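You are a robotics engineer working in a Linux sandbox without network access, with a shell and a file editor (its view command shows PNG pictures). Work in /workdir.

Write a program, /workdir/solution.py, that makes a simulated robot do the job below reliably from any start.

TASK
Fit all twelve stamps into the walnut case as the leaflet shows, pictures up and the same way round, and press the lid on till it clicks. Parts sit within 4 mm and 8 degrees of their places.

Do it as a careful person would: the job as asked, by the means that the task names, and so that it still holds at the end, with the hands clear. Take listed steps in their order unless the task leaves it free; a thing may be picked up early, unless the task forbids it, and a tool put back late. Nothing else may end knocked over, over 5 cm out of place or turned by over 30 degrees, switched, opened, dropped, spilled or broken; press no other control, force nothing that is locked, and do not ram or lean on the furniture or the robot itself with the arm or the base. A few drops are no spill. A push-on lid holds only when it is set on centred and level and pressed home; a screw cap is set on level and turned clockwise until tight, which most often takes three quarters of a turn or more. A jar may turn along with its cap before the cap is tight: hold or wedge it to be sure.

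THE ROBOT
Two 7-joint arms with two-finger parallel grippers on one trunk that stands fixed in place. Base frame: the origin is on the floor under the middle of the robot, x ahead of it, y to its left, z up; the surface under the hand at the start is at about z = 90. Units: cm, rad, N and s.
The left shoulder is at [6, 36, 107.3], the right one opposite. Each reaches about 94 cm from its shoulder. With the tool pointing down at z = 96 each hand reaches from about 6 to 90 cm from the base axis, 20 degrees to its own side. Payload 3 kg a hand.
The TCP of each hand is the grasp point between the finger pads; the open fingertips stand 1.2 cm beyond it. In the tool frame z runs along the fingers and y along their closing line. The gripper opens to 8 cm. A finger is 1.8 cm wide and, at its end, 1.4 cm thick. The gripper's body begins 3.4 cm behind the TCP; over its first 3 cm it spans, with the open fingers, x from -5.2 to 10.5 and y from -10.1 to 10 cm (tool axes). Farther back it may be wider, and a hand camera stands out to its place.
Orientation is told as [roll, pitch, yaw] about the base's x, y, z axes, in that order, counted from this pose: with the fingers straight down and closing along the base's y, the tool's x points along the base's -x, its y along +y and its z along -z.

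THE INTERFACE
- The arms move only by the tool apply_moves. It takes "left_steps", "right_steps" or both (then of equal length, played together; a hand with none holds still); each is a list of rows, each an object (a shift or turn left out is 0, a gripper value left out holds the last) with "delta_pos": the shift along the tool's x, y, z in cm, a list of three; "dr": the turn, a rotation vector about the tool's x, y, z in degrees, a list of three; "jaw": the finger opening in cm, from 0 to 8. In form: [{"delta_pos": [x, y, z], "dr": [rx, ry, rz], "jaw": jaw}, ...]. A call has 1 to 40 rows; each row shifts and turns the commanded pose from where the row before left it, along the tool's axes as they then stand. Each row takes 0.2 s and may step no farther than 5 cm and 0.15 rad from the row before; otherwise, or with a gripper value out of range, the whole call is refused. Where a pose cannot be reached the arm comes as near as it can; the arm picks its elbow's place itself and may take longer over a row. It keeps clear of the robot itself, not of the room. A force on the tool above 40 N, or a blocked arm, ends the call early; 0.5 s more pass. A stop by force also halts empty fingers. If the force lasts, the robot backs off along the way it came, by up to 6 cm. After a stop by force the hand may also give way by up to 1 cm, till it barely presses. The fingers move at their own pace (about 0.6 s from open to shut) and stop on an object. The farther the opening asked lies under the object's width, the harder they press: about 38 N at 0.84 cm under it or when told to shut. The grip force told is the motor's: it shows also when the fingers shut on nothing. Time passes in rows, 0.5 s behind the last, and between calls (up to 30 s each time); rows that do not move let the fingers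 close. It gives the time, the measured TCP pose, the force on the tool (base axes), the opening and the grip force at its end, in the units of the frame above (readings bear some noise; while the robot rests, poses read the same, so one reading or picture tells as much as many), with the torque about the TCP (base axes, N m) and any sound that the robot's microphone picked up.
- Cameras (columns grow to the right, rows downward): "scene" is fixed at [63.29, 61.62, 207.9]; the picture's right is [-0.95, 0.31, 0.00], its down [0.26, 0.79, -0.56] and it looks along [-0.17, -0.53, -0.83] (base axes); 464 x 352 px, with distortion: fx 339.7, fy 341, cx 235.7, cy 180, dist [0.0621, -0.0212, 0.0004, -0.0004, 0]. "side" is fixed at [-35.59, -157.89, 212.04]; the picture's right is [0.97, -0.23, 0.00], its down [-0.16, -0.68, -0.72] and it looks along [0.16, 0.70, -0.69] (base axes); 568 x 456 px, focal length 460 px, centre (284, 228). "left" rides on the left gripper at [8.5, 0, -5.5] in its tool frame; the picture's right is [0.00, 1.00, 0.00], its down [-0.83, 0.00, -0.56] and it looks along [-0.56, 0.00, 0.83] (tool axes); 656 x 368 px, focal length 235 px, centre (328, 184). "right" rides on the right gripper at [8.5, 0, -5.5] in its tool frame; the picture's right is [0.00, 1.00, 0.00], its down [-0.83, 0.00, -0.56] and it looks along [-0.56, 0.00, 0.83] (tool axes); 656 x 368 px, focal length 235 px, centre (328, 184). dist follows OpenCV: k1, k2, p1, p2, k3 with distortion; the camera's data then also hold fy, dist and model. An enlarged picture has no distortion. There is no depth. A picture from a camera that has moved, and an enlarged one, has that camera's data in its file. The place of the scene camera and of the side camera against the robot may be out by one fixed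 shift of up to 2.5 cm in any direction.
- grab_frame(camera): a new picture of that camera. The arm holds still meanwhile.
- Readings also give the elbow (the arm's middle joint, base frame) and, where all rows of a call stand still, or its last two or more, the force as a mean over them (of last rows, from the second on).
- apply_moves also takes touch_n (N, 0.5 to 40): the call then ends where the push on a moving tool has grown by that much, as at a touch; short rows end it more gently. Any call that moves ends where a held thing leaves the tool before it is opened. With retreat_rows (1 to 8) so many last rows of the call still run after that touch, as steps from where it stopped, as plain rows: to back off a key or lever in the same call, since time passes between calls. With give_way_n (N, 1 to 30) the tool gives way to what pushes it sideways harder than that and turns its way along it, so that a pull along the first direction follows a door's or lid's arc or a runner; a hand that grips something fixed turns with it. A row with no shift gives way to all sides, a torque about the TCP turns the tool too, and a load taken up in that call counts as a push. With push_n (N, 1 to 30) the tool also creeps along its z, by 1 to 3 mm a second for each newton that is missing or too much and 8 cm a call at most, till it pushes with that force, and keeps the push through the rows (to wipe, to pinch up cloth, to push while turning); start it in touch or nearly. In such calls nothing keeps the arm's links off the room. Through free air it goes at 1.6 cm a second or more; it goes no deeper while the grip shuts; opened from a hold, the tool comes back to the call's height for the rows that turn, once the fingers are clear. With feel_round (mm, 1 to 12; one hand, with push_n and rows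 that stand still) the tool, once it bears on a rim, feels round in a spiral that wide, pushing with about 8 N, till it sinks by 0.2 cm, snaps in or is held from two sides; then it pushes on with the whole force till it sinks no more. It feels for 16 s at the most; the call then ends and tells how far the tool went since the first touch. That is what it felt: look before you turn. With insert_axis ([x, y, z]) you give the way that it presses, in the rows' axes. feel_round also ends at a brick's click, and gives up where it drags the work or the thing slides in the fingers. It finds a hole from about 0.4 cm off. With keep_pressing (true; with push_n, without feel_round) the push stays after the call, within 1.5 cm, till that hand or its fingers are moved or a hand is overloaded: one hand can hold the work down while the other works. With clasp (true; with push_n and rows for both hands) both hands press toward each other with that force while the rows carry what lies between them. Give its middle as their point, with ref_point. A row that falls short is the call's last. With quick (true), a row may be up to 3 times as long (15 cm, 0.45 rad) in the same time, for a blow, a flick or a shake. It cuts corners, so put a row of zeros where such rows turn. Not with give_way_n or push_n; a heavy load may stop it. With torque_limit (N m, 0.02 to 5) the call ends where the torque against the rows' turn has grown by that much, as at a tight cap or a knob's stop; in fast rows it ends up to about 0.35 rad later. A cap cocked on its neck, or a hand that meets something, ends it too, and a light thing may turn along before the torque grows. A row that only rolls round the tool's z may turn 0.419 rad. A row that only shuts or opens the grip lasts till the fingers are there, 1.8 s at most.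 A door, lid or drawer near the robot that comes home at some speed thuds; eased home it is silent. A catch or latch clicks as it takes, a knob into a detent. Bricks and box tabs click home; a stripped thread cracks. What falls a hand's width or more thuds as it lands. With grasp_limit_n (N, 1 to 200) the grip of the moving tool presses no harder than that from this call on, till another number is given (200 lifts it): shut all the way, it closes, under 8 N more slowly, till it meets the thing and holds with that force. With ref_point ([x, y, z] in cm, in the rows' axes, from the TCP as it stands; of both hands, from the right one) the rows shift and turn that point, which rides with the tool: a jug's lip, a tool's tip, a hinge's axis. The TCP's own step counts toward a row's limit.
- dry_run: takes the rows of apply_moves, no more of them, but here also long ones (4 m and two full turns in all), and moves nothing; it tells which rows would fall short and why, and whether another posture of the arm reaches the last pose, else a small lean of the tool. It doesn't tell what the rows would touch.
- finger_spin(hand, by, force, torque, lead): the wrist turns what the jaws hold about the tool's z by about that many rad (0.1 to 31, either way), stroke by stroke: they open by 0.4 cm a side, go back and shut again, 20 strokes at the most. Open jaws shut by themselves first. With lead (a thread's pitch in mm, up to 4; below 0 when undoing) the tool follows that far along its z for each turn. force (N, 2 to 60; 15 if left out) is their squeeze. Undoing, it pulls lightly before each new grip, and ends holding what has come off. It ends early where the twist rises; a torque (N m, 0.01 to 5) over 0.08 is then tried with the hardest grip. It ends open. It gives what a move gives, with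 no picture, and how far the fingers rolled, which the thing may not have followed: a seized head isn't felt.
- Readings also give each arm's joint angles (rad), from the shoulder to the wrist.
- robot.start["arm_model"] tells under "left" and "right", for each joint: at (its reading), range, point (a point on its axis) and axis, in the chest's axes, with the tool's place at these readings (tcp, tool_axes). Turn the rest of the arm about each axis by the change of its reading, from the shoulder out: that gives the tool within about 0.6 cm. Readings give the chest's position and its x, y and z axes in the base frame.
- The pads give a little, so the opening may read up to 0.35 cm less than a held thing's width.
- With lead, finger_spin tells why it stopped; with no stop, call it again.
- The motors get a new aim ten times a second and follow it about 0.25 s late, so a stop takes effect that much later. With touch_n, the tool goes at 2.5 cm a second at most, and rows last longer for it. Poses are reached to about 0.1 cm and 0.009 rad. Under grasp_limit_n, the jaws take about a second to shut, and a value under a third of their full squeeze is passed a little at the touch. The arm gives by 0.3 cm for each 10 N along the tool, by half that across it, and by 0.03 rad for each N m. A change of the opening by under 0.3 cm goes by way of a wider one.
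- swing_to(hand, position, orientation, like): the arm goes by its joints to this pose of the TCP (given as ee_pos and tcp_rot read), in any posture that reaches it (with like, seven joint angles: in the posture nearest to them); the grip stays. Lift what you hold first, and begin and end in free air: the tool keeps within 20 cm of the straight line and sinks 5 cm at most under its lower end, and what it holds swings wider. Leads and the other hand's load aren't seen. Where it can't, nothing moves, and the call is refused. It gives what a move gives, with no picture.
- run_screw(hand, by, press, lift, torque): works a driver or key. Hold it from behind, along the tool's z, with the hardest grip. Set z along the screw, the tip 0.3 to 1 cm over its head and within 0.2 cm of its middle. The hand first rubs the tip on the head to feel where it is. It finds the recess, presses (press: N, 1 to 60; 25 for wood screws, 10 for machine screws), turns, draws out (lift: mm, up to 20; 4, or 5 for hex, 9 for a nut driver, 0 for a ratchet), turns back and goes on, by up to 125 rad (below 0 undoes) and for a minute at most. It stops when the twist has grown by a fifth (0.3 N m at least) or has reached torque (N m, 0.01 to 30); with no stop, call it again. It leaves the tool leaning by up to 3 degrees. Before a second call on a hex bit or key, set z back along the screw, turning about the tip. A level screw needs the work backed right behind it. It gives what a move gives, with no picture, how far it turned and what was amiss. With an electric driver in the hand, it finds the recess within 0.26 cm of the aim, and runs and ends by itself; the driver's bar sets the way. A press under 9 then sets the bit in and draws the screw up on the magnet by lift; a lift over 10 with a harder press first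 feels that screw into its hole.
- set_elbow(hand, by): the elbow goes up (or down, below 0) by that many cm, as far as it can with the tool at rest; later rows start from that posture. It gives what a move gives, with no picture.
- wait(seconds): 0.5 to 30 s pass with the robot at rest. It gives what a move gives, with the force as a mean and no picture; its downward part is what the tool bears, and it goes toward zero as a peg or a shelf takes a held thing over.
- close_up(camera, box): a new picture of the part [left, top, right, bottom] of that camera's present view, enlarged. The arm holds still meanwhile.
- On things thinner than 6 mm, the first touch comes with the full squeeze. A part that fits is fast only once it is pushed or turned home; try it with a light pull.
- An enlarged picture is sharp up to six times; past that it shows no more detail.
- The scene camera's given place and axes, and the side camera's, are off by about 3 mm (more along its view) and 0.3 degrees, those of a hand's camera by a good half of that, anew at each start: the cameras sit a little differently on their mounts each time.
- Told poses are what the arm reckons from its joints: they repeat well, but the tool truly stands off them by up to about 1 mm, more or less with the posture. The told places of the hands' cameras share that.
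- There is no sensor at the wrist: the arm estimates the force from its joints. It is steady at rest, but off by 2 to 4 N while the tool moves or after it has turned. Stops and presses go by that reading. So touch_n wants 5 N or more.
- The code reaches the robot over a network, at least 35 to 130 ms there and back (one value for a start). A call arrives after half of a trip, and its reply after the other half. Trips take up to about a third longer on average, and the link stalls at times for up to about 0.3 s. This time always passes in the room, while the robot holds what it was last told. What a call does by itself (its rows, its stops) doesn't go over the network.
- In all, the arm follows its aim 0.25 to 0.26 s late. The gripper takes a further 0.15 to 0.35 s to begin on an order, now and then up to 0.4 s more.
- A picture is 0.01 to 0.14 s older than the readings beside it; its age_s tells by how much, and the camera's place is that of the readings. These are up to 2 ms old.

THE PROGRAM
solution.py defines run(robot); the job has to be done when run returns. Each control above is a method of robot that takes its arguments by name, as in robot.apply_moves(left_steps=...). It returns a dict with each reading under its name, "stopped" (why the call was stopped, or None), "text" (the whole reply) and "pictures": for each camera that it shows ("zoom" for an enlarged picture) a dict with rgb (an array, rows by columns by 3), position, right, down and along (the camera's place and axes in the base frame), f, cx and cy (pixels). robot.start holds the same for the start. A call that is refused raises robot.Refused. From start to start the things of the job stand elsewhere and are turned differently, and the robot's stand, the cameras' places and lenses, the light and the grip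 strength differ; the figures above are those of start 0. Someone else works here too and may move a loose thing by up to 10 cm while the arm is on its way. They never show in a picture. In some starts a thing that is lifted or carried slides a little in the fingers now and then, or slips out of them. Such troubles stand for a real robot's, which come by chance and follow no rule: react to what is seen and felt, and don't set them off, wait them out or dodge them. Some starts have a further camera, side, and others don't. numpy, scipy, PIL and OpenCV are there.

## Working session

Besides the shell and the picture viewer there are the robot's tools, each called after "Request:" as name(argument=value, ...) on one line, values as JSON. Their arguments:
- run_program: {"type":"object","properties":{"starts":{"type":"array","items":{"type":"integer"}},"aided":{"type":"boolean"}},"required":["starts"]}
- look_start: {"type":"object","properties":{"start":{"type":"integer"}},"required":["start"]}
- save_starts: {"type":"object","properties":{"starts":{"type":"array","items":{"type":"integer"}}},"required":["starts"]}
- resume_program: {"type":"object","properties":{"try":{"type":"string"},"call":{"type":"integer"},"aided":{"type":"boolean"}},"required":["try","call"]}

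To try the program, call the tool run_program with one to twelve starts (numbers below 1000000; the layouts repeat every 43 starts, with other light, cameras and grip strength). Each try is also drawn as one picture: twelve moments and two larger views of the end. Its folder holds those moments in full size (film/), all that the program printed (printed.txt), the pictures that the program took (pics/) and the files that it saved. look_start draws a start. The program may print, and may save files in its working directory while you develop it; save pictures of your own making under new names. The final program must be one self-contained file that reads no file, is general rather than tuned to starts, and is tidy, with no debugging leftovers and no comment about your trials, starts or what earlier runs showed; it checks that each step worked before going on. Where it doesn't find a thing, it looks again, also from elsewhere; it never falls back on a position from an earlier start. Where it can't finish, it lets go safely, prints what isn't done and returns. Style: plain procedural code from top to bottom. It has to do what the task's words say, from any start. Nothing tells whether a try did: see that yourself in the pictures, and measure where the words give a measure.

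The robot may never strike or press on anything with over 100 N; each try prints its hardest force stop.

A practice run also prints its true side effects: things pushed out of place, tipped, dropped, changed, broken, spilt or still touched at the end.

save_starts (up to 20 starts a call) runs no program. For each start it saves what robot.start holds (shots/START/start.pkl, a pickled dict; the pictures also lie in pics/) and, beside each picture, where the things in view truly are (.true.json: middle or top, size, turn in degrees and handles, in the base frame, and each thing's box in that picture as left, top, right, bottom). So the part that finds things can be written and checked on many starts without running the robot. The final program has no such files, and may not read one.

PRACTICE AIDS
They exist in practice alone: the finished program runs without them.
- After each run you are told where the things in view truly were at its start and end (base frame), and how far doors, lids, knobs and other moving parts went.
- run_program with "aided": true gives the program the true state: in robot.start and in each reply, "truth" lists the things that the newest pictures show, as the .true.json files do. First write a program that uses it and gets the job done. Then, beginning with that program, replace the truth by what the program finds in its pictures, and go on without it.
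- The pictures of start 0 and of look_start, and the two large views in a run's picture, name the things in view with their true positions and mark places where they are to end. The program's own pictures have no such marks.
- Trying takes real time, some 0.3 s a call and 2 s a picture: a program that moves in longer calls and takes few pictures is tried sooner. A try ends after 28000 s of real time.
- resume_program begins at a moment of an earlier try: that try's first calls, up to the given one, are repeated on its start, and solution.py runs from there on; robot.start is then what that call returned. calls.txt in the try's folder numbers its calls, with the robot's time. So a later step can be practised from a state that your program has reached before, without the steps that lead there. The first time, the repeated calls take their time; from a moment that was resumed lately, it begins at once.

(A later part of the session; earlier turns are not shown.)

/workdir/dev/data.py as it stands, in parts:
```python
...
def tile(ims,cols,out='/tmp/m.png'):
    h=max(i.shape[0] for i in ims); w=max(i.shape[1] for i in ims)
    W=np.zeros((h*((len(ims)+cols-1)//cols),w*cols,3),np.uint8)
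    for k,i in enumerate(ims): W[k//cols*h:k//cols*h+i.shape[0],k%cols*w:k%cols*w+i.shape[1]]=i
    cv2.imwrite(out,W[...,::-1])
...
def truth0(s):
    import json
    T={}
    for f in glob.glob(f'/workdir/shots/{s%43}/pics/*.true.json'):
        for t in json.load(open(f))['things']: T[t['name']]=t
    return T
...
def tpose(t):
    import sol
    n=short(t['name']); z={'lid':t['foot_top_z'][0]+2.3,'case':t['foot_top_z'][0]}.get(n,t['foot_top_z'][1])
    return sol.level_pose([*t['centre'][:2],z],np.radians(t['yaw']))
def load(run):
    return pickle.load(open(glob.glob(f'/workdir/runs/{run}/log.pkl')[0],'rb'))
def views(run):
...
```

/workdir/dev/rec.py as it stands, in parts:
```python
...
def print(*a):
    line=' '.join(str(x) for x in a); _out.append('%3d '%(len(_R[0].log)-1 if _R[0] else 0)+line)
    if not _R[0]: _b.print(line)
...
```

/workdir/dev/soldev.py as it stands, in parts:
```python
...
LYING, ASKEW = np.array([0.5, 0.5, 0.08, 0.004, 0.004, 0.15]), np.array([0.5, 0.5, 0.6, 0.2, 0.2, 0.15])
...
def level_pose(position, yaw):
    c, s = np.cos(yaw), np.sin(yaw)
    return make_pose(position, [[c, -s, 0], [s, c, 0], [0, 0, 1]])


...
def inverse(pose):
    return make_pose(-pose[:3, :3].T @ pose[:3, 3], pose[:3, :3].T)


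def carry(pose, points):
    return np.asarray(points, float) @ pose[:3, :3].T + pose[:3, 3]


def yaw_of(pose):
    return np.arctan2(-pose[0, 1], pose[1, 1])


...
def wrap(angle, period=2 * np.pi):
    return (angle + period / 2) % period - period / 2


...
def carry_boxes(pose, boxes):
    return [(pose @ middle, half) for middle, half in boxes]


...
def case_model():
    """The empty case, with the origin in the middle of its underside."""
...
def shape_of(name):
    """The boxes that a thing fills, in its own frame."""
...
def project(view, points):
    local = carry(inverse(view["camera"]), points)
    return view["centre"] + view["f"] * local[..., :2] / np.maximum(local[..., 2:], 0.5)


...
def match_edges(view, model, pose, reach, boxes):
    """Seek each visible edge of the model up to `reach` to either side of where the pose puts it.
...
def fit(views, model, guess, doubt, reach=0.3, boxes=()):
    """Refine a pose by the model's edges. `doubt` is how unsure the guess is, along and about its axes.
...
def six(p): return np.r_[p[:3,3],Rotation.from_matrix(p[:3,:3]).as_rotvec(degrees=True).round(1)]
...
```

```bash
cd /workdir/dev; cat src/40_motion.py src/50_find.py src/60_carry.py
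```

```text
# ---------------------------------------------------------------- moving the hands

def hand_pose(position, yaw, lean, roll=0.0):
    """A lean over 0 raises the hand's camera and points the fingers toward the camera's side."""
    return make_pose(position, Rotation.from_euler("xyz", [roll, lean, yaw]).as_matrix() @ FINGERS_DOWN)


def hand_angles(hand, pose):
    """A hand's yaw, lean and roll, with the yaw counted within the turn of its wrist."""
    roll, lean, yaw = Rotation.from_matrix(pose[:3, :3] @ FINGERS_DOWN).as_euler("xyz")
    middle = easy_yaw(hand, pose)
    return np.array([middle + wrap(yaw - middle), lean, roll])


def easy_yaw(hand, pose):
    """The yaw at which the last joint stands in the middle of its range."""
    out = pose[:3, 3] - HAND_LENGTH * pose[:3, 2] - SHOULDER * (1, SIDE[hand], 1)
    return np.arctan2(out[1], out[0]) - SIDE[hand] * np.pi / 4


def way_between(hand, start, goal, step):
    a, b = [np.r_[pose[:3, 3], hand_angles(hand, pose)] for pose in (start, goal)]
    count = int(max(np.linalg.norm((b - a)[:3]) / step, np.linalg.norm((b - a)[3:]) / 0.135)) + 1
    return [hand_pose(row[:3], *row[3:]) for row in np.linspace(a, b, count + 1)[1:]]


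def told_pose(job, hand):
    roll, lean, yaw = job.reading[hand + "_tcp_rot"]
    return hand_pose(job.reading[hand + "_ee_pos"], yaw, lean, roll)


def move(job, hand, goals, step=4.0, jaw=None, **options):
    """Take a hand through some poses. Tells whether it got there without a stop."""
    poses = [job.aim[hand]]
    for goal in goals:
        if not np.allclose(goal, poses[-1]):
            poses += way_between(hand, poses[-1], goal, step)
    rows = []
    for before, after in zip(poses, poses[1:] + poses[-1:]):
        change = inverse(before) @ after
        rows.append({"delta_pos": change[:3, 3].tolist(),
                     "dr": Rotation.from_matrix(change[:3, :3]).as_rotvec(degrees=True).tolist()})
    if jaw is not None:
        rows[0]["jaw"] = float(jaw)
    for first in range(0, len(rows), 40):
        job.reading = job.robot.apply_moves(**{hand + "_steps": rows[first:first + 40]}, **options)
        aim, told = poses[:first + 41][-1], told_pose(job, hand)
        miss = max(np.linalg.norm((told - aim)[:3, 3]), 12 * turn_of(inverse(aim) @ told))
        job.aim[hand] = told if job.reading["stopped"] or miss > 0.22 else aim
        if miss > 0.22: print("  MISS", six(inverse(aim) @ told), [l for l in job.reading["text"].split("\n") if "reach" in l or "row" in l])  # DEV
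        if job.reading["stopped"] or miss > 0.7:
            return False
    return True


def take_view(job, hand, points=None):
    """A picture from a hand's camera, enlarged on some points if they are given."""
    if points is None:
        picture = job.robot.grab_frame(camera=hand)["pictures"][hand]
    else:
        lens = job.robot.start["pictures"][hand]
        whole = {"camera": told_pose(job, hand) @ job.mount[hand], "f": lens["f"], "centre": (lens["cx"], lens["cy"])}
        pixels, size = project(whole, points), np.array(lens["rgb"].shape[1::-1])
        low = np.clip(pixels.min(0), 0, size - 60)
        high = np.clip(pixels.max(0), low + 60, size)
        picture = job.robot.close_up(camera=hand, box=[int(v) for v in (*low, *high)])["pictures"]["zoom"]
    return make_view(picture, job.mount[hand], job.reading[hand + "_grip_width"])


def measure_mount(picture):
    """Where a hand's camera sits on its mount, from where it sees the open fingertips."""
    view = dict(make_view(picture, CAMERA_MOUNT, 8), camera=np.eye(4), blinds=[])
    found = fit([view], fingertip_model(), np.eye(4), [1, 1, 1, 1e-4, 1e-4, 1e-4], 0.6)
    return CAMERA_MOUNT @ inverse(found["pose"]) if found["match"] > 0.5 else CAMERA_MOUNT


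def spare_reach(hand, pose):
    """How much farther the arm could stretch at a pose; below 0 also where the wrist can't turn so far."""
    out = (pose[:3, 3] - SHOULDER * (1, SIDE[hand], 1)) @ pose[:3, :3] - (0, 0, HAND_LENGTH)
    stretch = np.hypot(out[2], np.linalg.norm(out[:2]) - WRIST_OFFSET)
    twist = abs(hand_angles(hand, pose)[0] - easy_yaw(hand, pose))
    return min(ARM_LENGTH - stretch, 12 * (3.0 - twist))


def within_reach(hand, pose):
    inward = unit((SHOULDER * (1, SIDE[hand], 1) - pose[:3, 3]) * (1, 1, 0))
    return shifted(pose, inward * 1.2 * max(1 - spare_reach(hand, pose), 0))


def obstacles(job, without=()):
    poses = job.poses | {name: job.poses["case"] @ pose for name, pose in job.packed.items()}
    return [box for name, pose in poses.items() if name not in without for box in carry_boxes(pose, shape_of(name))]


def travel(job, hand, goal, jaw=None):
    """Go up, across and down to a pose, clear of all known things, after the other hand has made room."""
    if job.at_work not in (hand, None) and not park(job):
        return False
    job.at_work = hand
    start, body, least_z = job.aim[hand], hand_boxes(np.eye(4), 8), CARRY_Z + 7
    if job.held:
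        body += carry_boxes(job.in_hand, shape_of(job.held))
        least_z = CARRY_Z + max(abs(pose[2, :3]) @ half - pose[2, 3] + start[2, 3]
                                for pose, half in carry_boxes(start, body))
    things, routes = obstacles(job, [job.held]), []
    for rise, farthest in grid([0, 3, 8], [200, 82, 72]):
        z = max(least_z, min(start[2, 3], goal[2, 3])) + rise
        above = [raised(pose, max(z - pose[2, 3], 0)) for pose in (start, goal)]
        drawn_back = [shifted(pose, (farthest - pose[0, 3], 0, 0)) for pose in above if pose[0, 3] > farthest]
        stations = [above[0], *drawn_back, above[1]]
        across = [within_reach(hand, pose) for a, b in zip(stations, stations[1:]) for pose in way_between(hand, a, b, 3)]
        room = min(clearance(carry_boxes(pose, body), things) for pose in across) if things else 9
        routes.append((room, [above[0], *across[:-1], above[1]]))
        if room > 0.6:
            break
    return move(job, hand, [*max(routes, key=lambda entry: entry[0])[1], goal], jaw=jaw)


def park(job):
    hand = job.at_work
    if not travel(job, hand, hand_pose((50, 45 * SIDE[hand], 118), -2.4 * SIDE[hand], 0.35)):
        return False
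    job.at_work = None
    return True


def set_jaw(job, hand, opening, **options):
    job.reading = job.robot.apply_moves(**{hand + "_steps": [{"jaw": float(opening)}]}, **options)
    return job.reading[hand + "_grip_width"]


def look_at(job, point, distance, slant=0.0):
    """Bring a hand's camera over a point, or at a slant to it. Gives that hand, or None."""
    options = []
    for hand in SIDE if not job.held else [job.at_work]:
        now = hand_angles(hand, job.aim[hand])[0]
        for yaw, lean in grid(now + np.arange(12) * np.pi / 6, CAMERA_DOWN + slant + np.array([0, 0.2])):
            pose = hand_pose(0, yaw, lean)
            pose = shifted(pose, point - carry(pose @ CAMERA_MOUNT, (0, -0.1 * distance, distance)))
            if spare_reach(hand, pose) > 2 and clearance(hand_boxes(pose, 8), obstacles(job)) > 2:
                cost = (abs(hand_angles(hand, pose)[0] - now) + 3 * (hand != job.at_work)
                        + 2 * abs(wrap(yaw - np.pi)) + 20 * (lean - CAMERA_DOWN - slant))
                options.append((cost, hand, pose))
    for _, hand, pose in sorted(options, key=lambda option: option[0])[:3]:
        if travel(job, hand, pose, jaw=None if job.held else 8):
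            return hand
    return None


# ---------------------------------------------------------------- finding the things

def is_sure(found, least=0.6):
    return found["match"] > least and found["seen"] > 0.2


def corners_of(name, pose, margin):
    half = (stamp_half(name) if name in LEAFLET else CASE_HALF) + margin
    return carry(pose, np.c_[rectangle(half), np.zeros(4)])


def is_vacant(job, name, pose):
    others = obstacles(job, [name])
    return not others or clearance(carry_boxes(pose, shape_of(name)), others) > -0.5


def spot(job, hand, view, names, middle, reach):
    """Search a picture for some things and confirm each in an enlarged one. Gives the names found."""
    hints = [(score, name, pose) for name in names
             for score, pose in search(view, job.models[name]["template"], middle, reach)[:3] if score > (0.4 if name in LEAFLET else 0.55)]
    spotted = []
    for _, name, pose in sorted(hints, key=lambda hint: -hint[0]):
        if name in spotted or not is_vacant(job, name, pose) or not in_sight(view, corners_of(name, pose, -0.3)).all():
            continue
        if name in LEAFLET and fit([view], job.models[name], pose, LYING)["match"] < 0.4:
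            continue
        close = take_view(job, hand, corners_of(name, pose, 1.5))
        found = best_fit(close, job.models[name], fit([close], job.models[name], pose, LYING, 0.6)["pose"] if name == "case" else pose, LYING, 0.25 if name == "case" else 0.4)
        print("  spot", name, round(_, 2), pose[:2, 3], found["match"], found["seen"])  # DEV
        if is_sure(found, 0.72 if name in LEAFLET else 0.6):
            job.poses[name] = found["pose"]
            spotted.append(name)
    return spotted


def best_fit(view, model, guess, doubt, spread, boxes=()):
    """The best fit from a guess and, while none is near perfect, from places `spread` around it."""
    fits = []
    for by in spread * grid([0, 1, -1], [0, 1, -1], [0]):
        fits.append(fit([view], model, guess @ make_pose(by), doubt, 0.7 * spread, boxes))
        if fits[-1]["match"] > 0.88:
            break
    return max(fits, key=lambda found: found["match"] - 0.1 * np.linalg.norm((found["pose"] - guess)[:3, 3]))


def survey(job, names):
    """Look along the counter, from one place after another, till the named things are found."""
    missing = list(names)
    for x, lean, offset in ((62, 0.84, 0), (74, 0.6, 10), (56, 0.84, -8)):
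        for hand, y in (("left", 4), ("left", 26), ("right", -18), ("right", -42)):
            pose = hand_pose(0, np.pi + 0.008 * min(y + offset + 25, 0) + 0.008 * max(y + offset - 25, 0), lean)
            if not travel(job, hand, shifted(pose, (x, y + offset, 125) - carry(pose, CAMERA_MOUNT[:3, 3])), jaw=8):
                continue
            view = take_view(job, hand)
            for score, pose in search(view, job.models["leaflet"]["template"], (88, y + offset), 16)[:1]:
                print("  leaflet", score, pose[:2, 3])  # DEV
                if score > job.leaflet_score:
                    job.leaflet_score, job.poses["leaflet"] = score, pose
            spotted = spot(job, hand, view, missing, (76, y + offset), 30)
            missing = [name for name in missing if name not in spotted]
            if not missing and "leaflet" in job.poses:
                return True
    return False


def find_again(job, name):
    """Look for a thing that isn't where it was: round that place first, then everywhere."""
    place = job.poses[name][:3, 3]
    for distance, slant in ((28, 0.0), (26, 0.25)):
        hand = look_at(job, place, distance, slant)
        if hand and spot(job, hand, take_view(job, hand), [name], place, 16):
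            return True
    return survey(job, [name])


def track(job, view, name):
    """Measure a loose thing anew where it was last seen. Tells whether it is still there."""
    doubt = ASKEW if tilt_of(job.poses[name]) > 0.03 else LYING
    found = best_fit(view, job.models[name], job.poses[name], doubt, 0.4, obstacles(job, [name]))
    print("  track", name, round(found["match"], 2), round(found["seen"], 2), (found["pose"] - job.poses[name])[:3, 3])  # DEV
    if is_sure(found):
        job.poses[name] = found["pose"]
    return is_sure(found)


def filled_case_model(job):
    """The case together with the stamps that are in it."""
    edges, solids = [job.models["case"]["edges"]], list(job.models["case"]["solids"])
    for name, pose in job.packed.items():
        own = job.models[name]["edges"][::2].copy()
        own[:, :5] = own[:, :5] @ pose[:3, :3].T
        own[:, 0] += pose[:3, 3]
        edges.append(own)
        solids += swollen(carry_boxes(raised(pose, -0.15), shape_of(name)), (0.2, 0.2, 0))
    return {"edges": np.vstack(edges), "solids": solids}


# ---------------------------------------------------------------- taking things up and setting them down

def grips_for(name):
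    """The ways to hold a thing: a cost, the hand's pose in the thing's frame, and the width between the pads."""
    grips = []
    for lean in np.radians([20, 10, 30, 0, 40]):
        tip_drop = 1.25 * np.cos(lean) + 0.92 * np.sin(lean)
        if name == "lid":
            grips += [(3 * lean + abs(np.cos(yaw)), hand_pose((0, 0, tip_drop + 0.3), yaw, lean), 2 * KNOB_RADIUS)
                      for yaw in np.arange(12) * np.pi / 6]
            continue
        for quarter in range(4):
            length, width = 2 * np.roll(stamp_half(name), quarter)
            for along, depth in grid(np.unique([0, 0.25, -0.25]) * length if length > 3 else [0], [0.8, 0.5]):
                grip = level_pose(0, quarter * np.pi / 2) @ hand_pose((along, 0, tip_drop - depth), 0, lean)
                grips.append((4 * abs(lean - 0.35) + abs(along) + 20 * (0.8 - depth), grip, width))
    return grips


def release_height(job, name, grip, width, target):
    """How far over its place a thing has to be let go for the fingers to stay clear of the rest."""
    others = obstacles(job, [name])
    for height in (0.05, 0.15, 0.3, 0.45, 0.6, 0.75, 0.9, 1.0, 1.1):
        hand = raised(target, height) @ grip
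        if clearance(hand_boxes(hand, width) + finger_boxes(hand, width + 0.7), others) > 0.08:
            return height
    return None


def resting_pose(job, name):
    pose = job.poses[name]
    return pose if tilt_of(pose) > 0.08 else levelled(pose)


def plan_grip(job, name, targets):
    """The best hand and grip that take a thing from where it lies to one of some places, or None."""
    source, others, best = resting_pose(job, name), [COUNTER, *obstacles(job, [name])], None
    for number, (own_cost, grip, width) in enumerate(sorted(grips_for(name), key=lambda entry: entry[0])):
        if best and own_cost > best.cost:
            break
        rooms = [(clearance(hand_boxes(source @ grip, width + more), others), width + more) for more in (1.6, 1.0, 0.6)]
        room, opening = next((entry for entry in rooms if entry[0] > 0.3), rooms[-1])
        for hand in SIDE if room > 0.08 else ():
            for rank, target in enumerate(targets):
                spare = min(spare_reach(hand, raised(pose @ grip, z)) for pose in (source, target) for z in (0, 5))
                yaws = [hand_angles(hand, pose)[0] for pose in (job.aim[hand], source @ grip, target @ grip)]
                cost = (own_cost + 0.3 * rank + 0.6 * max(4 - spare, 0) + 2 * (width + 1.6 - opening)
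                        + 0.4 * abs(np.diff(yaws)).sum() + 0.5 * (hand != job.at_work)
                        + 1.5 * job.failed_grips.count((name, hand, number)))
                if spare < 0.3 or best and cost > best.cost:
                    continue
                height = release_height(job, name, grip, width, target)
                if height is not None and not (best and cost + height > best.cost):
                    best = SimpleNamespace(cost=cost + height, hand=hand, number=number, grip=grip, width=width,
                                           opening=opening, target=target)
    return best


def measure_held(job, view):
    """Measure how the held thing sits in the fingers. Tells whether it is still there."""
    closing = abs(job.in_hand[1, :3])
    guess, model = view["hand"] @ job.in_hand, job.models[job.held]
    loose = best_fit(view, model, guess, np.r_[0.4, 0.4, 0.4, 0.01 + 0.1 * closing], 0.4)
    firm = fit([view], model, guess, np.r_[0.3, 0.3, 0.08, 0.004, 0.004, 0.02])
    slid = turn_of(inverse(guess) @ loose["pose"]) > 0.05 or loose["match"] > firm["match"] + 0.08
    found = loose if slid else firm
    print("  held", round(firm["match"], 2), round(firm["seen"], 2), six(inverse(guess) @ firm["pose"]), "loose", round(loose["match"], 2), six(inverse(guess) @ loose["pose"]))  # DEV
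    if is_sure(found):
        job.in_hand = inverse(view["hand"]) @ found["pose"]
    return is_sure(found)


def let_go(job, hand, opening):
    job.poses[job.held] = told_pose(job, hand) @ job.in_hand
    job.held = None
    set_jaw(job, hand, min(opening, 8))
    move(job, hand, [raised(job.aim[hand], 2.5)], step=1.3)


def pick_up(job, name, plan):
    hand = plan.hand
    if not travel(job, hand, raised(resting_pose(job, name) @ plan.grip, 3.2), jaw=plan.opening):
        return False
    if not track(job, take_view(job, hand), name):
        return False
    grasp = resting_pose(job, name) @ plan.grip
    if move(job, hand, [raised(grasp, 2.2), grasp], step=1, touch_n=10):
        width = set_jaw(job, hand, 0)
        print("  grip", width, plan.width)  # DEV
        if abs(width + 0.1 - plan.width) < 0.35:
            job.held, job.in_hand = name, inverse(told_pose(job, hand)) @ job.poses[name]
            job.in_hand[1, 3] = 0
            return True
        set_jaw(job, hand, min(max(width + 1, plan.opening), 8))
    move(job, hand, [raised(job.aim[hand], 3)])
    return False


def free_places(job, name, yaw):
    """Poses on the bare counter, among the other things and in easy reach, at one place and several turns."""
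    others, z = obstacles(job, [name]), COUNTER_Z + job.models[name]["template"]["origin_z"]
    radius = np.linalg.norm(job.models[name]["template"]["half"])
    (near, right), (far, left) = job.area

    def merit(place):
        room = clearance([make_box(make_pose((*place, z)), (-radius, -radius, -2), (radius, radius, 0))], others)
        return 10 * min(room, 2.5) - np.linalg.norm(place - (62, 0)) + 10 * min(place[0] - near - radius + 3, 0)

    place = max(grid(np.arange(near, far, 1.5), np.arange(right, left, 1.5)), key=merit)
    return [level_pose((*place, z), yaw + turn * np.pi / 3) for turn in (0, 1, -1, 2, -2, 3)]


def set_down(job, plan, target):
    """Put the held thing on the counter."""
    hand = plan.hand
    goal = target @ inverse(job.in_hand)
    if travel(job, hand, raised(goal, 4)) and measure_held(job, take_view(job, hand)):
        move(job, hand, [target @ inverse(job.in_hand)], step=1, touch_n=8)
    let_go(job, hand, plan.width + 1)


def shift_aside(job, name, yaw):
    """Move a thing to where it can be gripped from all sides; if it is hemmed in, move its neighbour."""
    loose = [other for other in job.poses if other in LEAFLET or other == "lid"]
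    for mover in sorted(loose, key=lambda other: np.linalg.norm((job.poses[other] - job.poses[name])[:2, 3]))[:4]:
        plan = plan_grip(job, mover, free_places(job, mover, yaw))
        if plan:
            print("aside", mover, show(plan))  # DEV
            if not pick_up(job, mover, plan):
                job.failed_grips.append((mover, plan.hand, plan.number))
                return find_again(job, mover)
            set_down(job, plan, plan.target)
            return True
    return False
```

```bash
cd /workdir/dev; cat src/70_pack.py src/80_lid.py src/90_run.py rec.py ed.py d v.py data.py
```

```text
# ---------------------------------------------------------------- packing the stamps

def seat_of(name, offset=(0, 0)):
    return make_pose((*np.add(LEAFLET[name][0], offset), FLOOR_HEIGHT + STAMP_HEIGHT))


def way_in(job, name):
    """The offsets from its seat at which a stamp best passes its neighbours' tops, and then the case's rim."""
    middle, half, snug = np.array(LEAFLET[name][0]), stamp_half(name), np.array(SNUG[name])
    low, high = np.full(2, -9.0), np.full(2, 9.0)
    for other, pose in job.packed.items():
        apart = np.array(LEAFLET[other][0]) - middle
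        gaps = abs(apart) - half - stamp_half(other)
        axis = gaps.argmax()
        if gaps.max() < 1 and gaps.min() < -1:
            outline = carry(pose, walk(rectangle(stamp_half(other)), 0, 0.1)[0])[:, :2] - middle
            beside = outline[abs(outline[:, 1 - axis]) < half[1 - axis], axis]
            if apart[axis] > 0:
                high[axis] = min(high[axis], beside.min() - half[axis])
            else:
                low[axis] = max(low[axis], beside.max() + half[axis])
    margin = np.minimum(0.3, (high - low) / 2)
    past_rim = np.clip(snug, -INSIDE_HALF + half - middle + 0.2, INSIDE_HALF - half - middle - 0.2)
    past_tops = np.clip(past_rim, low + margin, high - margin)
    print("  way", low, high, past_tops, past_rim)  # DEV
    return past_tops, np.where(past_rim == snug, past_tops, past_rim)


def measure_case(job, view, blinds):
    """Measure the case with what is in it. Tells whether it is still where it was."""
    blinds = swollen(blinds + obstacles(job, ["case", job.held, *job.packed]), 0.12)
    found = best_fit(view, filled_case_model(job), job.poses["case"], LYING * (0.3, 0.3, 1, 1, 1, 0.1),
                     0.35 if len(job.packed) > 2 else 0.17, blinds)
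    print("  case", round(found["match"], 2), round(found["seen"], 2), six(inverse(job.poses["case"]) @ found["pose"]), found["doubt"][:2])  # DEV
    if found["match"] > 0.5:
        job.poses["case"] = levelled(found["pose"])
    return found["match"] > 0.5


def line_up(job, hand, wanted, case_in_view):
    """Bring the held thing to a pose in the case's frame, by pictures.

    Gives the case's pose as the hand's aims have to take it, or None if something isn't where it should be.
    """
    for tolerance in (0, 0.06, 0.08, 0.1, 0.12, 0.16):
        view = take_view(job, hand)
        if not measure_held(job, view):
            return None
        held = view["hand"] @ job.in_hand
        if case_in_view and not measure_case(job, view, carry_boxes(held, shape_of(job.held))):
            return None
        miss = inverse(job.poses["case"] @ wanted) @ held
        print("  miss", six(miss))  # DEV
        case = levelled(job.aim[hand] @ job.in_hand) @ inverse(levelled(held)) @ job.poses["case"]
        if abs(corners_of(job.held, miss, 0) - corners_of(job.held, np.eye(4), 0))[:, :2].max() < tolerance:
            return case
        if not move(job, hand, [case @ wanted @ inverse(job.in_hand)], step=0.6):
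            return None
    return None


def insert(job, name, plan):
    """Lower the held stamp into its place and let go. Tells whether it went in."""
    hand, (past_tops, past_rim) = plan.hand, way_in(job, name)
    entry = raised(seat_of(name, past_tops), STAMP_HEIGHT + 0.3)
    if not travel(job, hand, job.poses["case"] @ raised(entry, 1.2) @ inverse(job.in_hand)):
        return False
    case = line_up(job, hand, entry, True)
    if case is None:
        return False
    grip = inverse(job.in_hand)
    height = release_height(job, name, grip, plan.width, job.poses["case"] @ seat_of(name, SNUG[name]))
    if height is None:
        return False
    over_rim = RIM_HEIGHT - FLOOR_HEIGHT + 0.25
    stations = [(past_tops, over_rim + 0.2), (past_rim, over_rim), (past_rim, height), (SNUG[name], height)]
    went_in = move(job, hand, [case @ raised(seat_of(name, offset), z) @ grip for offset, z in stations],
                   step=0.35, touch_n=8)
    print("  in", went_in, height, job.reading["stopped"], job.reading[hand + "_contact_force"], job.reading["t"])  # DEV
    if not went_in:
        move(job, hand, [raised(job.aim[hand], 2.5)])
        return False
    let_go(job, hand, plan.width + 0.6)
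    return True


def check_case(job, names):
    """Look into the case and measure all stamps in it. Tells whether the named ones sit in their places."""
    hand = look_at(job, carry(job.poses["case"], (4, -2.5, 0)), 22)
    if not hand:
        return False
    view = take_view(job, hand, corners_of("case", raised(job.poses["case"], 3), 1))
    expected = {name: seat_of(name, SNUG[name]) for name in names} | job.packed
    if not measure_case(job, view, []):
        return False
    case = fit([view], job.models["case"], job.poses["case"], LYING * (0.04, 0.04, 0.2, 0.1, 0.1, 0.02), 0.1,
               swollen(obstacles(job, ["case"]), 0.12))["pose"]
    print("  rim", six(inverse(job.poses["case"]) @ case))  # DEV
    for name, pose in expected.items():
        free = best_fit(view, job.models[name], case @ pose, ASKEW, 0.4)
        flat = fit([view], job.models[name], case @ pose, LYING * (1, 1, 0.01, 0.01, 0.01, 1))
        off = inverse(case @ seat_of(name)) @ flat["pose"]
        if name in names or abs(six(inverse(case @ pose) @ flat["pose"])[:2]).max() > 0.04: print("   ", name, round(flat["match"], 2), six(off)[[0, 1, 5]], SNUG[name], "free", round(free["match"], 2), six(inverse(case @ seat_of(name)) @ free["pose"])[2:5])  # DEV
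        if (is_sure(flat, max(0.6, free["match"] - 0.15)) and abs(off[:2, 3]).max() < 0.42
                and abs(free["pose"][2, 3] - flat["pose"][2, 3]) < 0.55):
            job.packed[name] = inverse(case) @ flat["pose"]
            job.poses.pop(name, None)
        elif is_sure(free) and free["seen"] > 0.8:
            job.poses[name] = free["pose"]
            job.packed.pop(name, None)

    # No stamp can stand in a wall: that settles where the case is, even when the stamps hide its rim.
    if job.packed:
        lows, highs = zip(*[(pose[:2, 3] - stamp_half(name), pose[:2, 3] + stamp_half(name))
                            for name, pose in job.packed.items()])
        shift = np.maximum(np.max(highs, 0) - INSIDE_HALF, 0) + np.minimum(np.min(lows, 0) + INSIDE_HALF, 0)
        print("  walls", shift)  # DEV
        case = case @ make_pose((*shift, 0))
        job.packed = {name: shifted(pose, (*-shift, 0)) for name, pose in job.packed.items()}
    job.poses["case"] = case
    return all(name in job.packed for name in names)


def pack(job, name):
    for _ in range(6):
        plan = plan_grip(job, name, [job.poses["case"] @ seat_of(name, SNUG[name])])
        if not plan:
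            if not shift_aside(job, name, yaw_of(job.poses["case"])):
                return False
            continue
        print(name, show(plan))  # DEV
        if not pick_up(job, name, plan):
            job.failed_grips.append((name, plan.hand, plan.number))
            if not find_again(job, name):
                return False
        elif not insert(job, name, plan):
            return False
        elif check_case(job, [name]):
            return True
    return False


# ---------------------------------------------------------------- the lid

def close_lid(job):
    print("LID")


# ---------------------------------------------------------------- the job

def run(robot):
    job = SimpleNamespace(robot=robot, reading=robot.start, poses={}, packed={}, held=None, in_hand=None,
                          at_work="right", failed_grips=[], leaflet_score=0.6)
    job.aim = {hand: told_pose(job, hand) for hand in SIDE}
    job.mount = {hand: measure_mount(robot.start["pictures"][hand]) for hand in SIDE}
    job.models = {name: stamp_model(name) for name in LEAFLET}
    job.models |= {"case": case_model(), "lid": lid_model(), "leaflet": leaflet_model()}
    robot.job = job  # DEV
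    if not survey(job, [*LEAFLET, "case", "lid"]):
        print("not found")
        return
    places = [pose[:2, 3] for pose in job.poses.values()]
    job.area = np.min(places, 0), np.max(places, 0)
    for name in LEAFLET:
        if not pack(job, name):
            print("not done", name)
            return
    close_lid(job)


# ---- development only
import pickle as _pickle, builtins as _b, time as _time, copy as _copy
np.set_printoptions(precision=2,suppress=True,linewidth=200)
def six(p): return np.r_[p[:3,3],Rotation.from_matrix(p[:3,:3]).as_rotvec(degrees=True).round(1)]
def show(p): return '%s cost %.1f w %.1f open %.1f yaw/lean %s at %s'%(p.hand,p.cost,p.width,p.opening,np.degrees(hand_angles(p.hand,p.target@p.grip)[:2]).round(),p.target[:2,3])
class _Rec:
    def __init__(s,r): s._r=r; s.start=r.start; s.Refused=r.Refused; s.log=[('start',{},r.start)]; s.job=None; s.states={}; s.truth={t['name']:t for t in r.start.get('truth',[])}
    def __getattr__(s,n):
        f=getattr(s._r,n)
        def g(**k):
            if s.job: s.states[len(s.log)-1]=_copy.deepcopy({a:b for a,b in vars(s.job).items() if a not in('robot','models','reading')})
            r=f(**k); s.log.append((n,k,r))
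            for t in r.get('truth',[]): s.truth[t['name']]=t
            if r.get('stopped'): print('  STOP',r['stopped'])
            snd=[l for l in r.get('text','').split('\n') if 'sound' in l.lower() or 'heard' in l.lower()]
            if snd: print('  SOUND',snd)
            return r
        return g
_out=[]; _R=[None]
def print(*a):
    line=' '.join(str(x) for x in a); _out.append('%3d '%(len(_R[0].log)-1 if _R[0] else 0)+line)
    if not _R[0]: _b.print(line)
_run=run
def run(robot):
    r=_R[0]=_Rec(robot); t0=_time.time()
    try: _run(r)
    finally:
        _pickle.dump(r.log,open('log.pkl','wb')); _pickle.dump(r.states,open('states.pkl','wb')); open('dev.txt','w').write('\n'.join(_out)+'\n')
        _b.print('real %.0f cpu %.0f packed %d'%(_time.time()-t0,_time.process_time(),len(r.job.packed) if r.job else -1),_out[-1][:150] if _out else '')
def resume(robot,run_name,call):
    job=SimpleNamespace(**_pickle.load(open('/workdir/runs/%s/states.pkl'%run_name,'rb'))[call]); job.robot=robot; job.reading=robot.start; robot.job=job
    robot.start=dict(robot.start,pictures=_pickle.load(open('/workdir/runs/%s/log.pkl'%run_name,'rb'))[0][2]['pictures'])
    job.models={name: stamp_model(name) for name in LEAFLET}|{"case": case_model(), "lid": lid_model(), "leaflet": leaflet_model()}
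    return job
import glob
def rep(a,b,n=1):
    hits=[f for f in sorted(glob.glob('/workdir/dev/src/*.py')) if a in open(f).read()]
    c=sum(open(f).read().count(a) for f in hits)
    assert c==n or (n==0 and c),(c,a)
    for f in hits:
        s=open(f).read(); open(f,'w').write(s.replace(a,b))
def fun(name,text):
    """replace a top-level function"""
    import re
    for f in sorted(glob.glob('/workdir/dev/src/*.py')):
        s=open(f).read(); m=re.search(r'^def %s\(.*?(?=\n\n\n|\n*\Z)'%name,s,re.S|re.M)
        if m:
            new=s[:m.start()]+text.strip('\n')+s[m.end():]
            if not text.strip(): new=new.replace('\n\n\n\n\n\n','\n\n\n').rstrip('\n')+'\n'
            open(f,'w').write(new); return
    raise KeyError(name)
#!/bin/bash
sed -E 's/([0-9]\.[0-9]{2})[0-9]+/\1/g; s/  +/ /g; s/-?0\. /0 /g; s/([ [(-])0\./\1./g; s/ \]/]/g; s/\[ /[/g' /workdir/runs/$1/dev.txt
import sys
from data import *
log=load(sys.argv[1]); ims=[]; sc=float(sys.argv[2])
for a in sys.argv[3:]:
    lo,hi=(a.split('-')*2)[:2]
    for i in range(int(lo),min(int(hi)+1,len(log))):
        for p in log[i][2]['pictures'].values():
            im=cv2.resize(p['rgb'],None,fx=sc,fy=sc,interpolation=cv2.INTER_AREA); cv2.putText(im,str(i),(3,18),0,.6,(255,255,0),2); ims.append(im)
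tile(ims,min(len(ims),max(1,int(1800/ims[0].shape[1]))))
import pickle,glob,numpy as np,cv2
from scipy.spatial.transform import Rotation as Rot
np.set_printoptions(precision=3,suppress=True,linewidth=200)
def logs(): return {f.split('/')[-2]:pickle.load(open(f,'rb')) for f in sorted(glob.glob('/workdir/runs/007_*/log.pkl'))}
def proj(pic,P):
    d=np.asarray(P,float)-pic['position']; z=d@pic['along']
    return np.stack([pic['cx']+pic['f']*(d@pic['right'])/z,pic['cy']+pic['f']*(d@pic['down'])/z],-1)-0.5
def rect(pic,c,yaw,hw,hh,s):
    X,Y=np.meshgrid(np.arange(-round(hw*s),round(hw*s)+1)/s,-np.arange(-round(hh*s),round(hh*s)+1)/s)
    P=np.stack([X,Y,0*X],-1)@Rot.from_euler('z',yaw).as_matrix().T+c
    u=proj(pic,P).astype('f')
    return cv2.remap(pic['rgb'],u[...,0],u[...,1],cv2.INTER_CUBIC)
def tile(ims,cols,out='/tmp/m.png'):
    h=max(i.shape[0] for i in ims); w=max(i.shape[1] for i in ims)
    W=np.zeros((h*((len(ims)+cols-1)//cols),w*cols,3),np.uint8)
    for k,i in enumerate(ims): W[k//cols*h:k//cols*h+i.shape[0],k%cols*w:k%cols*w+i.shape[1]]=i
    cv2.imwrite(out,W[...,::-1])
def mounts(s):
    import sol
    st=pickle.load(open(f'/workdir/shots/{s}/start.pkl','rb')); out={}
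    for h in ('left','right'):
        v=sol.make_view(st['pictures'][h],sol.CAMERA_MOUNT,8); v['camera']=np.eye(4); v['blinds']=[]
        out[h]=sol.CAMERA_MOUNT@sol.inverse(sol.fit([v],sol.fingertip_model(),np.eye(4),[1,1,1,1e-4,1e-4,1e-4],.6)['pose'])
    return out
def truth0(s):
    import json
    T={}
    for f in glob.glob(f'/workdir/shots/{s%43}/pics/*.true.json'):
        for t in json.load(open(f))['things']: T[t['name']]=t
    return T
def short(n): return 'lid' if 'lid' in n else 'case' if 'case' in n else n.split()[0] if n.endswith('stamp') else n
def tpose(t):
    import sol
    n=short(t['name']); z={'lid':t['foot_top_z'][0]+2.3,'case':t['foot_top_z'][0]}.get(n,t['foot_top_z'][1])
    return sol.level_pose([*t['centre'][:2],z],np.radians(t['yaw']))
def load(run):
    return pickle.load(open(glob.glob(f'/workdir/runs/{run}/log.pkl')[0],'rb'))
def views(run):
    import sol
    log=load(run); mt={h:sol.measure_mount(log[0][2]['pictures'][h]) for h in sol.SIDE}; out=[]; rd=log[0][2]; T={}
    for i,(n,k,r) in enumerate(log):
        if 't' in r: rd=r
        for t in r.get('truth',[]): T[short(t['name'])]=t
        if n in('grab_frame','close_up') and k['camera'] in mt:
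            h=k['camera']; v=sol.make_view(list(r['pictures'].values())[0],mt[h],rd[h+'_grip_width']); v.update(call=i,truth=dict(T),side=h); out.append(v)
    return out
```

```bash
cd /workdir/dev; ls ../runs; ./d 011_start0 | tail -45; echo; ./d 011_start2 | tail -12; echo; ./d 011_start11 | tail -12
```

```text
003_start0
003_start11
004_start11
005_start0
006_start0
007_start0
007_start10
007_start11
007_start2
007_start24
007_start8
008_start1
008_start19
008_start22
008_start28
008_start29
008_start7
009_start0
009_start2
010_start0
010_start2
011_start0
011_start11
011_start2
115 aside apple left cost 3.9 w 1.9 open 3.5 yaw/lean [-91. 20.] at [62.74 -.32]
118 track apple .99 1.0 [.09 .02 -.04]
120 grip 1.82 1.92
122 held .96 .8 [-.13 .01 -.2 0 .1 0] loose .96 [-.08 .01 -.28 0 -.2 0]
125 apple left cost 1.1 w 3.9 open 5.5 yaw/lean [-181. 20.] at [74.23 -3.98]
127 track apple .94 1.0 [.11 -.18 -.07]
129 grip 3.82 3.92
129 way [-9. -9.] [9. .23] [-.12 -.07] [-.12 .24]
131 held 1.0 1.0 [0 .01 -.07 0 0 -.3] loose 1.0 [0 -.01 -.1 -.3 -.2 -.2]
131 case .96 .43 [-.05 -.01 .04 -.1 0 .1] [0 .]
131 miss [.07 -.03 1.1 .1 .1 -.3]
133 held 1.0 1.0 [0 -.01 -.01 0 0 0] loose 1.0 [0 -.02 -.03 -.5 -.1 0]
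133 case .95 .43 [-.02 .04 .02 0 -.1 0] [0 .]
133 miss [-.07 0 -.02 .1 .1 .1]
135 held 1.0 1.0 [0 0 0 0 0 .] loose 1.0 [0 -.01 -.02 -.5 0 0]
135 case .95 .43 [.04 -.03 -.02 0 0 0] [0 .]
135 miss [.04 -.03 -.02 0 .1 .1]
136 in True .45 None [.0, .4, -.5] 225.9
140 case .95 .4 [-.06 .06 -.02 .1 0 .1] [0 .]
140 rim [0 0 0 0 0 -.]
140 apple .92 [.03 .22 -.3] (.08, .24) free .91 [.11 2. 1.9]
140 walls [0 .]
140 heart right cost 2.5 w 3.9 open 5.5 yaw/lean [179. 20.] at [76.38 6.33]
143 track heart 1.0 1.0 [-.07 -.11 -.03]
145 grip 3.82 3.92
145 way [-.15 -9.] [9. .14] [.15 -.16] [-.16 .16]
147 held .99 1.0 [0 .19 -.05 0 0 .1] loose .99 [0 .19 -.06 .2 .1 .1]
147 case .93 .38 [.06 -.14 .02 0 .1 -.3] [0 .01]
147 miss [.01 .13 1.13 -.3 0 .3]
149 held .97 1.0 [0 .01 .04 -.2 0 -.1] loose 1.0 [0 -.03 -.03 -3.4 0 -.1]
149 case .96 .37 [.01 .01 .05 -.1 .2 .2] [.01 0]
149 miss [-.01 -.01 -.08 -3.6 0 0]
150 in True .9 None [-2.2, -1.4, -1.5] 250.2
154 case .87 .4 [-.04 .13 -.02 .1 .1 -.3] [0 .]
154 rim [0 -.01 0 0 0 0]
154 heart .94 [-.12 .09 1.7] (-.16, .16) free .94 [.12 0 -.8]
154 bird 1.0 [-.11 .04 -1.1] (-.16, .08) free 1.0 [.01 0 .1]
154 walls [0 .]
154 flower right cost 2.0 w 3.9 open 5.5 yaw/lean [179. 20.] at [73.34 6.35]
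156 track flower .96 1.0 [-.12 -.04 -.05]
158 grip 3.82 3.92
158 way [-.15 -9.] [9. .12] [.15 -.18] [-.16 .12]
159 STOP stopped in row 10 (right hand): the held thing left the tool; the commanded pose is now the measured one
159 MISS [1.62 9.53 .18 -13. -.2 34.6] ['stopped in row 10 (right hand): the held thing left the tool; the commanded pose is now the measured one']
159 not done flower

 64 miss [-.01 .04 .05 -.1 -.2 .3]
 65 in True .05 None [-2.9, 1.3, -2.1] 111.7
 69 case .95 .28 [.02 .02 -.04 .1 .1 -.1] [0 .]
 69 rim [0 0 0 0 0 -.]
 69 leaf .99 [.07 -.01 -.1] (.08, .08) free .99 [.02 1.4 .2]
 69 walls [0 .]
 69 cat left cost 1.7 w 3.9 open 5.5 yaw/lean [-182. 20.] at [75.07 -9.05]
 72 track cat .85 1.0 [-.02 -.03 -.05]
 74 grip 3.83 3.92
 74 way [-9. -9.] [9. .07] [-.12 -.23] [-.12 .16]
 75 MISS [-2.17 -5.56 -1.18 -2.2 0 5.5] ['left hand out of reach, approached as far as the arm can: row 11 (row 11: joint 1 at its end (1 is at the shoulder); short by .4 cm and .0 rad)']
 75 not done cat

 18 spot lid .74 [88.87 28.53] .0 1.0
 21 leaflet .83 [91.63 -3.15]
 22 spot bird .87 [79.3 -34.06] 1.0 1.0
 24 leaflet .64 [92.07 -25.17]
 25 spot lid .86 [64.45 -40.57] .98 1.0
 25 house right cost 6.3 w 5.9 open 7.5 yaw/lean [-85. 40.] at [81.02 3.4]
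 27 track house 1.0 1.0 [-.03 .14 0]
 29 grip 5.82 5.92
 29 way [-9. -9.] [9. 9.] [.12 -.12] [.12 -.12]
 31 held 1.0 1.0 [.01 -.15 -.17 0 0 .2] loose 1.0 [.01 -.15 -.19 2.1 0 .2]
 31 case .47 .32 [.15 .22 -.17 0 .1 .7] [.01 .01]
 31 not done house
```

```bash
cd /workdir/dev; cat > /tmp/a.py <<'E'
from data import *
log=load('011_start2')
import json
print(json.dumps(log[0][2]['arm_model']['left'])[:2500])
for i,(n,k,r) in enumerate(log):
    if n=='apply_moves' and 'left_steps' in k and len(k['left_steps'])>3: print(i,len(k['left_steps']),r['left_ee_pos'],np.degrees(r['left_tcp_rot']).round(),r['left_joint angles'],r['left_elbow'])
print(log[75][2]['text'])
E
PYTHONPATH=. python3 /tmp/a.py; python3 v.py 011_start11 1.3 27 31
```

```text
Traceback (most recent call last):
  File "/tmp/a.py", line 1, in <module>
    from data import *
  File "/workdir/dev/data.py", line 1, in <module>
    import pickle,glob,numpy as np,cv2
ModuleNotFoundError: No module named 'cv2'
```

View /tmp/m.png

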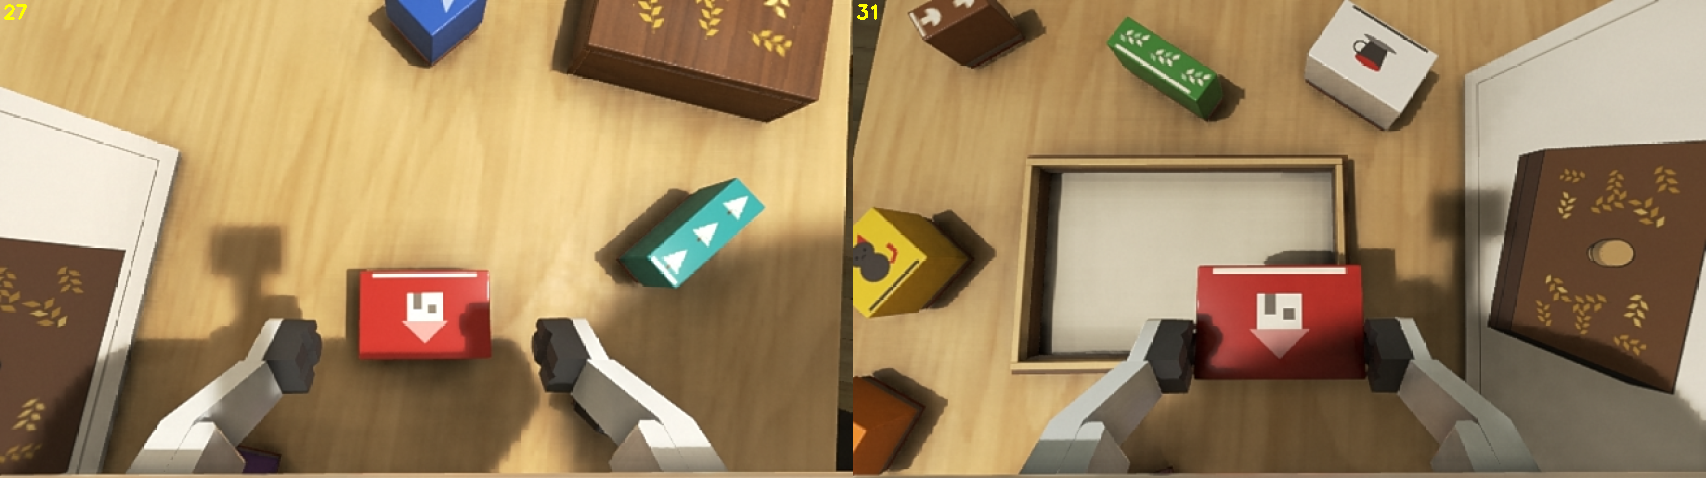

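```bash
cd /workdir/dev; cat > p <<'E'
#!/bin/bash
cd /workdir/dev; PYTHONPATH=$PYTHONPATH:/workdir/dev python3 "$@"
E
chmod +x p; ./p /tmp/a.py;  ./d 011_start11 | head -30
```

```text
{"at": [0.10751, -0.34889, 0.10664, 2.10574, 0.0356, 1.38195, 0.20193], "range": [[-2.86234, 2.86234], [-1.72788, 1.72788], [-2.86234, 2.86234], [0.10472, 3.03687], [-2.86234, 2.86234], [-0.57596, 3.12414], [-3.64774, 2.07694]], "point": [[6.0, 36.0, 0.0], [6.0, 36.0, 0.0], [-4.74, 37.16, 29.7], [2.83, 35.46, 32.5], [41.25, 27.32, 33.43], [41.25, 27.32, 33.43], [49.88, 25.58, 22.73]], "axis": [[0.0, 0.0, -1.0], [0.1073, 0.9942, 0.0], [0.3398, -0.0367, -0.9398], [0.2062, 0.9778, 0.0364], [-0.9626, 0.196, 0.1868], [0.1998, 0.9798, 0.0014], [-0.0011, -0.0012, 1.0]], "slides": [false, false, false, false, false, false, false], "tcp": [49.89, 25.59, 12.73], "tool_axes": [[-1.0, -0.0009, -0.0011], [-0.0009, 1.0, 0.0012], [0.0011, 0.0012, -1.0]]}
2 26 [60.42, 3.98, 115.07] [   0.   48. -180.] [0.323, -0.045, 0.232, 2.138, -0.969, 0.483, -1.831] [11.71, 32.12, 139.2]
14 9 [60.34, 26.0, 115.05] [   0.   48. -180.] [0.239, -0.286, -0.127, 2.473, -0.791, 0.157, -2.3] [5.22, 37.3, 139.91]
18 9 [49.97, 45.05, 117.9] [   0.   20. -137.] [0.18, -0.539, -0.267, 2.388, -0.412, 1.031, -2.297] [-2.89, 39.81, 138.47]
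45 18 [83.69, 23.39, 96.53] [  0.  30. 157.] [-0.016, 0.658, 0.202, 1.587, 0.063, 0.403, -3.485] [31.79, 34.79, 127.41]
47 6 [83.56, 23.4, 93.12] [  0.  30. 157.] [-0.094, 0.723, 0.29, 1.595, -0.073, 0.346, -3.409] [32.9, 36.2, 125.79]
49 19 [61.2, -12.26, 97.22] [  0.  30. 178.] [0.86, 0.515, -0.126, 1.733, -0.534, 0.56, -2.002] [21.6, 19.49, 130.8]
51 6 [61.12, -12.18, 93.18] [  0.  30. 178.] [0.894, 0.578, -0.171, 1.745, -0.545, 0.489, -1.965] [22.21, 18.09, 129.29]
54 24 [49.9, 44.96, 117.93] [   0.   20. -137.] [0.482, -0.604, -0.504, 2.37, -0.583, 1.112, -2.164] [-2.81, 45.09, 137.4]
71 14 [63.07, 19.89, 96.4] [  0.  20. 146.] [2.115, -0.595, -1.852, 2.22, -0.864, 0.553, -2.908] [22.9, 48.71, 132.19]
73 6 [63.04, 19.87, 93.17] [  0.  20. 146.] [2.197, -0.627, -1.96, 2.218, -0.944, 0.499, -2.855] [24.51, 48.6, 131.11]
75 15 [72.43, -3.18, 98.14] [  0.  20. 172.] [2.855, -1.37, -1.585, 1.407, -1.662, 1.391, -2.142] [37.99, 36.89, 113.52]
t: 131.3
left_ee_pos: [72.43, -3.18, 98.14]
left_tcp_rot: [0.003, 0.352, 3.0]
left_contact_force: [0.2, 0.7, 0.7]
left_moment: [-0.09, 0.19, -0.04]
left_grip_width: 3.83
left_grip_force: 35.6
left_joint angles: [2.855, -1.37, -1.585, 1.407, -1.662, 1.391, -2.142]
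left_elbow: [37.99, 36.89, 113.52]
left hand out of reach, approached as far as the arm can: row 11 (row 11: joint 1 at its end (1 is at the shoulder); short by 0.4 cm and 0.0 rad)
right_ee_pos: [50.1, -44.97, 118.12]
right_tcp_rot: [0.003, 0.345, 2.404]
right_contact_force: [-1.2, 0.4, -1.7]
right_moment: [-0.09, -0.02, -0.11]
right_grip_width: 8.0
right_grip_force: 0.0
right_joint angles: [-0.476, -0.541, 0.29, 2.393, -0.035, 0.972, -2.592]
right_elbow: [-1.3, -29.51, 138.51]
left joints allow a turn about the tool's z of: [1.396, -4.189]
chest position: [-0.02, -0.04, 107.3]
chest axes: [[1.0, 0.0001, 0.0002], [-0.0001, 1.0, 0.0001], [-0.0002, -0.0001, 1.0]]
 3 leaflet .83 [91.85 -2.93]
 4 spot cup .88 [85.02 16.98] .99 1.0
 5 spot house .87 [76.88 -18.22] 1.0 1.0
 6 spot star .87 [84.8 -8.98] 1.0 1.0
 7 spot cat .85 [60.82 4.44] .98 1.0
 8 spot tree .84 [64.78 -23.94] .93 1.0
 9 spot heart .84 [74.24 -7.] 1.0 1.0
 10 spot apple .82 [74.68 29.3] 1.0 1.0
 11 spot flower .81 [59.5 -4.36] 1.0 1.0
 12 spot leaf .78 [73.8 15.88] 1.0 1.0
 13 spot cloud .68 [66.76 -15.14] 1.0 1.0
 14 spot case .6 [75.56 5.98] .65 .31
 16 leaflet .73 [91.63 8.95]
 17 spot toadstool .9 [62.14 18.08] 1.0 1.0
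 18 spot lid .74 [88.87 28.53] .0 1.0
 21 leaflet .83 [91.63 -3.15]
 22 spot bird .87 [79.3 -34.06] 1.0 1.0
 24 leaflet .64 [92.07 -25.17]
 25 spot lid .86 [64.45 -40.57] .98 1.0
 25 house right cost 6.3 w 5.9 open 7.5 yaw/lean [-85. 40.] at [81.02 3.4]
 27 track house 1.0 1.0 [-.03 .14 0]
 29 grip 5.82 5.92
 29 way [-9. -9.] [9. 9.] [.12 -.12] [.12 -.12]
 31 held 1.0 1.0 [.01 -.15 -.17 0 0 .2] loose 1.0 [.01 -.15 -.19 2.1 0 .2]
 31 case .47 .32 [.15 .22 -.17 0 .1 .7] [.01 .01]
 31 not done house
```

```bash
cd /workdir/dev; cat > /tmp/a.py <<'E'
from data import *
from soldev import *
import collections
tall=collections.defaultdict(list)
for s in range(31):
    for n,t in truth0(s).items():
        if 'foot_top_z' in t and not n.endswith('stamp'): tall[n].append([*t['centre'][:2],*t['foot_top_z']])
for n,v in tall.items(): print(n,len(v),np.min(v,0),np.max(v,0))
V={v['call']:v for v in views('011_start11')}
M=case_model(); ims=[]
st=pickle.load(open('/workdir/runs/011_start11/states.pkl','rb'))
for c in (14,31):
    v=V[c]; T=tpose(v['truth']['case']); E=st[30]['poses']['case']
    if abs(wrap(yaw_of(T)-yaw_of(E)))>1: T=T@level_pose(0,np.pi)
    print('est vs truth',six(inverse(T)@E))
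    bl=carry_boxes(v['hand']@st[30]['in_hand'],shape_of('house')) if c==31 else []
    f=fit([v],M,T,LYING,0.15,bl); print(c,f['match'],f['seen'],six(inverse(T)@f['pose']))
    k=2 if c==14 else 3
    im=cv2.resize(v['rgb'].astype('u1'),None,fx=k,fy=k,interpolation=cv2.INTER_CUBIC)
    for P,col in ((f['pose'],(0,255,0)),(E,(255,0,255))):
        n,m=match_edges(v,M,P,0.06,bl)
        for p in project(v,carry(P,m[:,:3])): cv2.circle(im,tuple(((p+.5)*k).astype(int)),1,col,-1)
    ims.append(im if c==14 else im[300:950,330:1280])
tile(ims,2)
E
./p /tmp/a.py
```

```text
walnut stamp case 31 [ 66.5 -20.1  90.   92. ] [79.9 15.5 90.  92. ]
stamp case lid 31 [ 63.3 -56.6  90.   94.3] [ 94.3 -25.7  90.   94.3]
pen barrel 6 [ 75.  -67.   90.6 100.4] [ 75.  -52.   90.6 100.4]
trim ring 1 [ 75.  -58.   93.8  94.2] [ 75.  -58.   93.8  94.2]
leaflet 3 [ 98.6  -2.4  90.  116.5] [101.4   8.7  90.  116.5]
est vs truth [-0.12 -0.5  -0.22  0.1   0.9   0.1 ]
14 0.9007444168734491 0.31361867704280155 [-0.04  0.16 -0.03 -0.1   0.3   0.1 ]
est vs truth [-0.12 -0.5  -0.22  0.1   0.9   0.1 ]
31 0.8140096618357487 0.32217898832684827 [ 0.12 -0.07 -0.03 -0.4   0.1   0.4 ]
```

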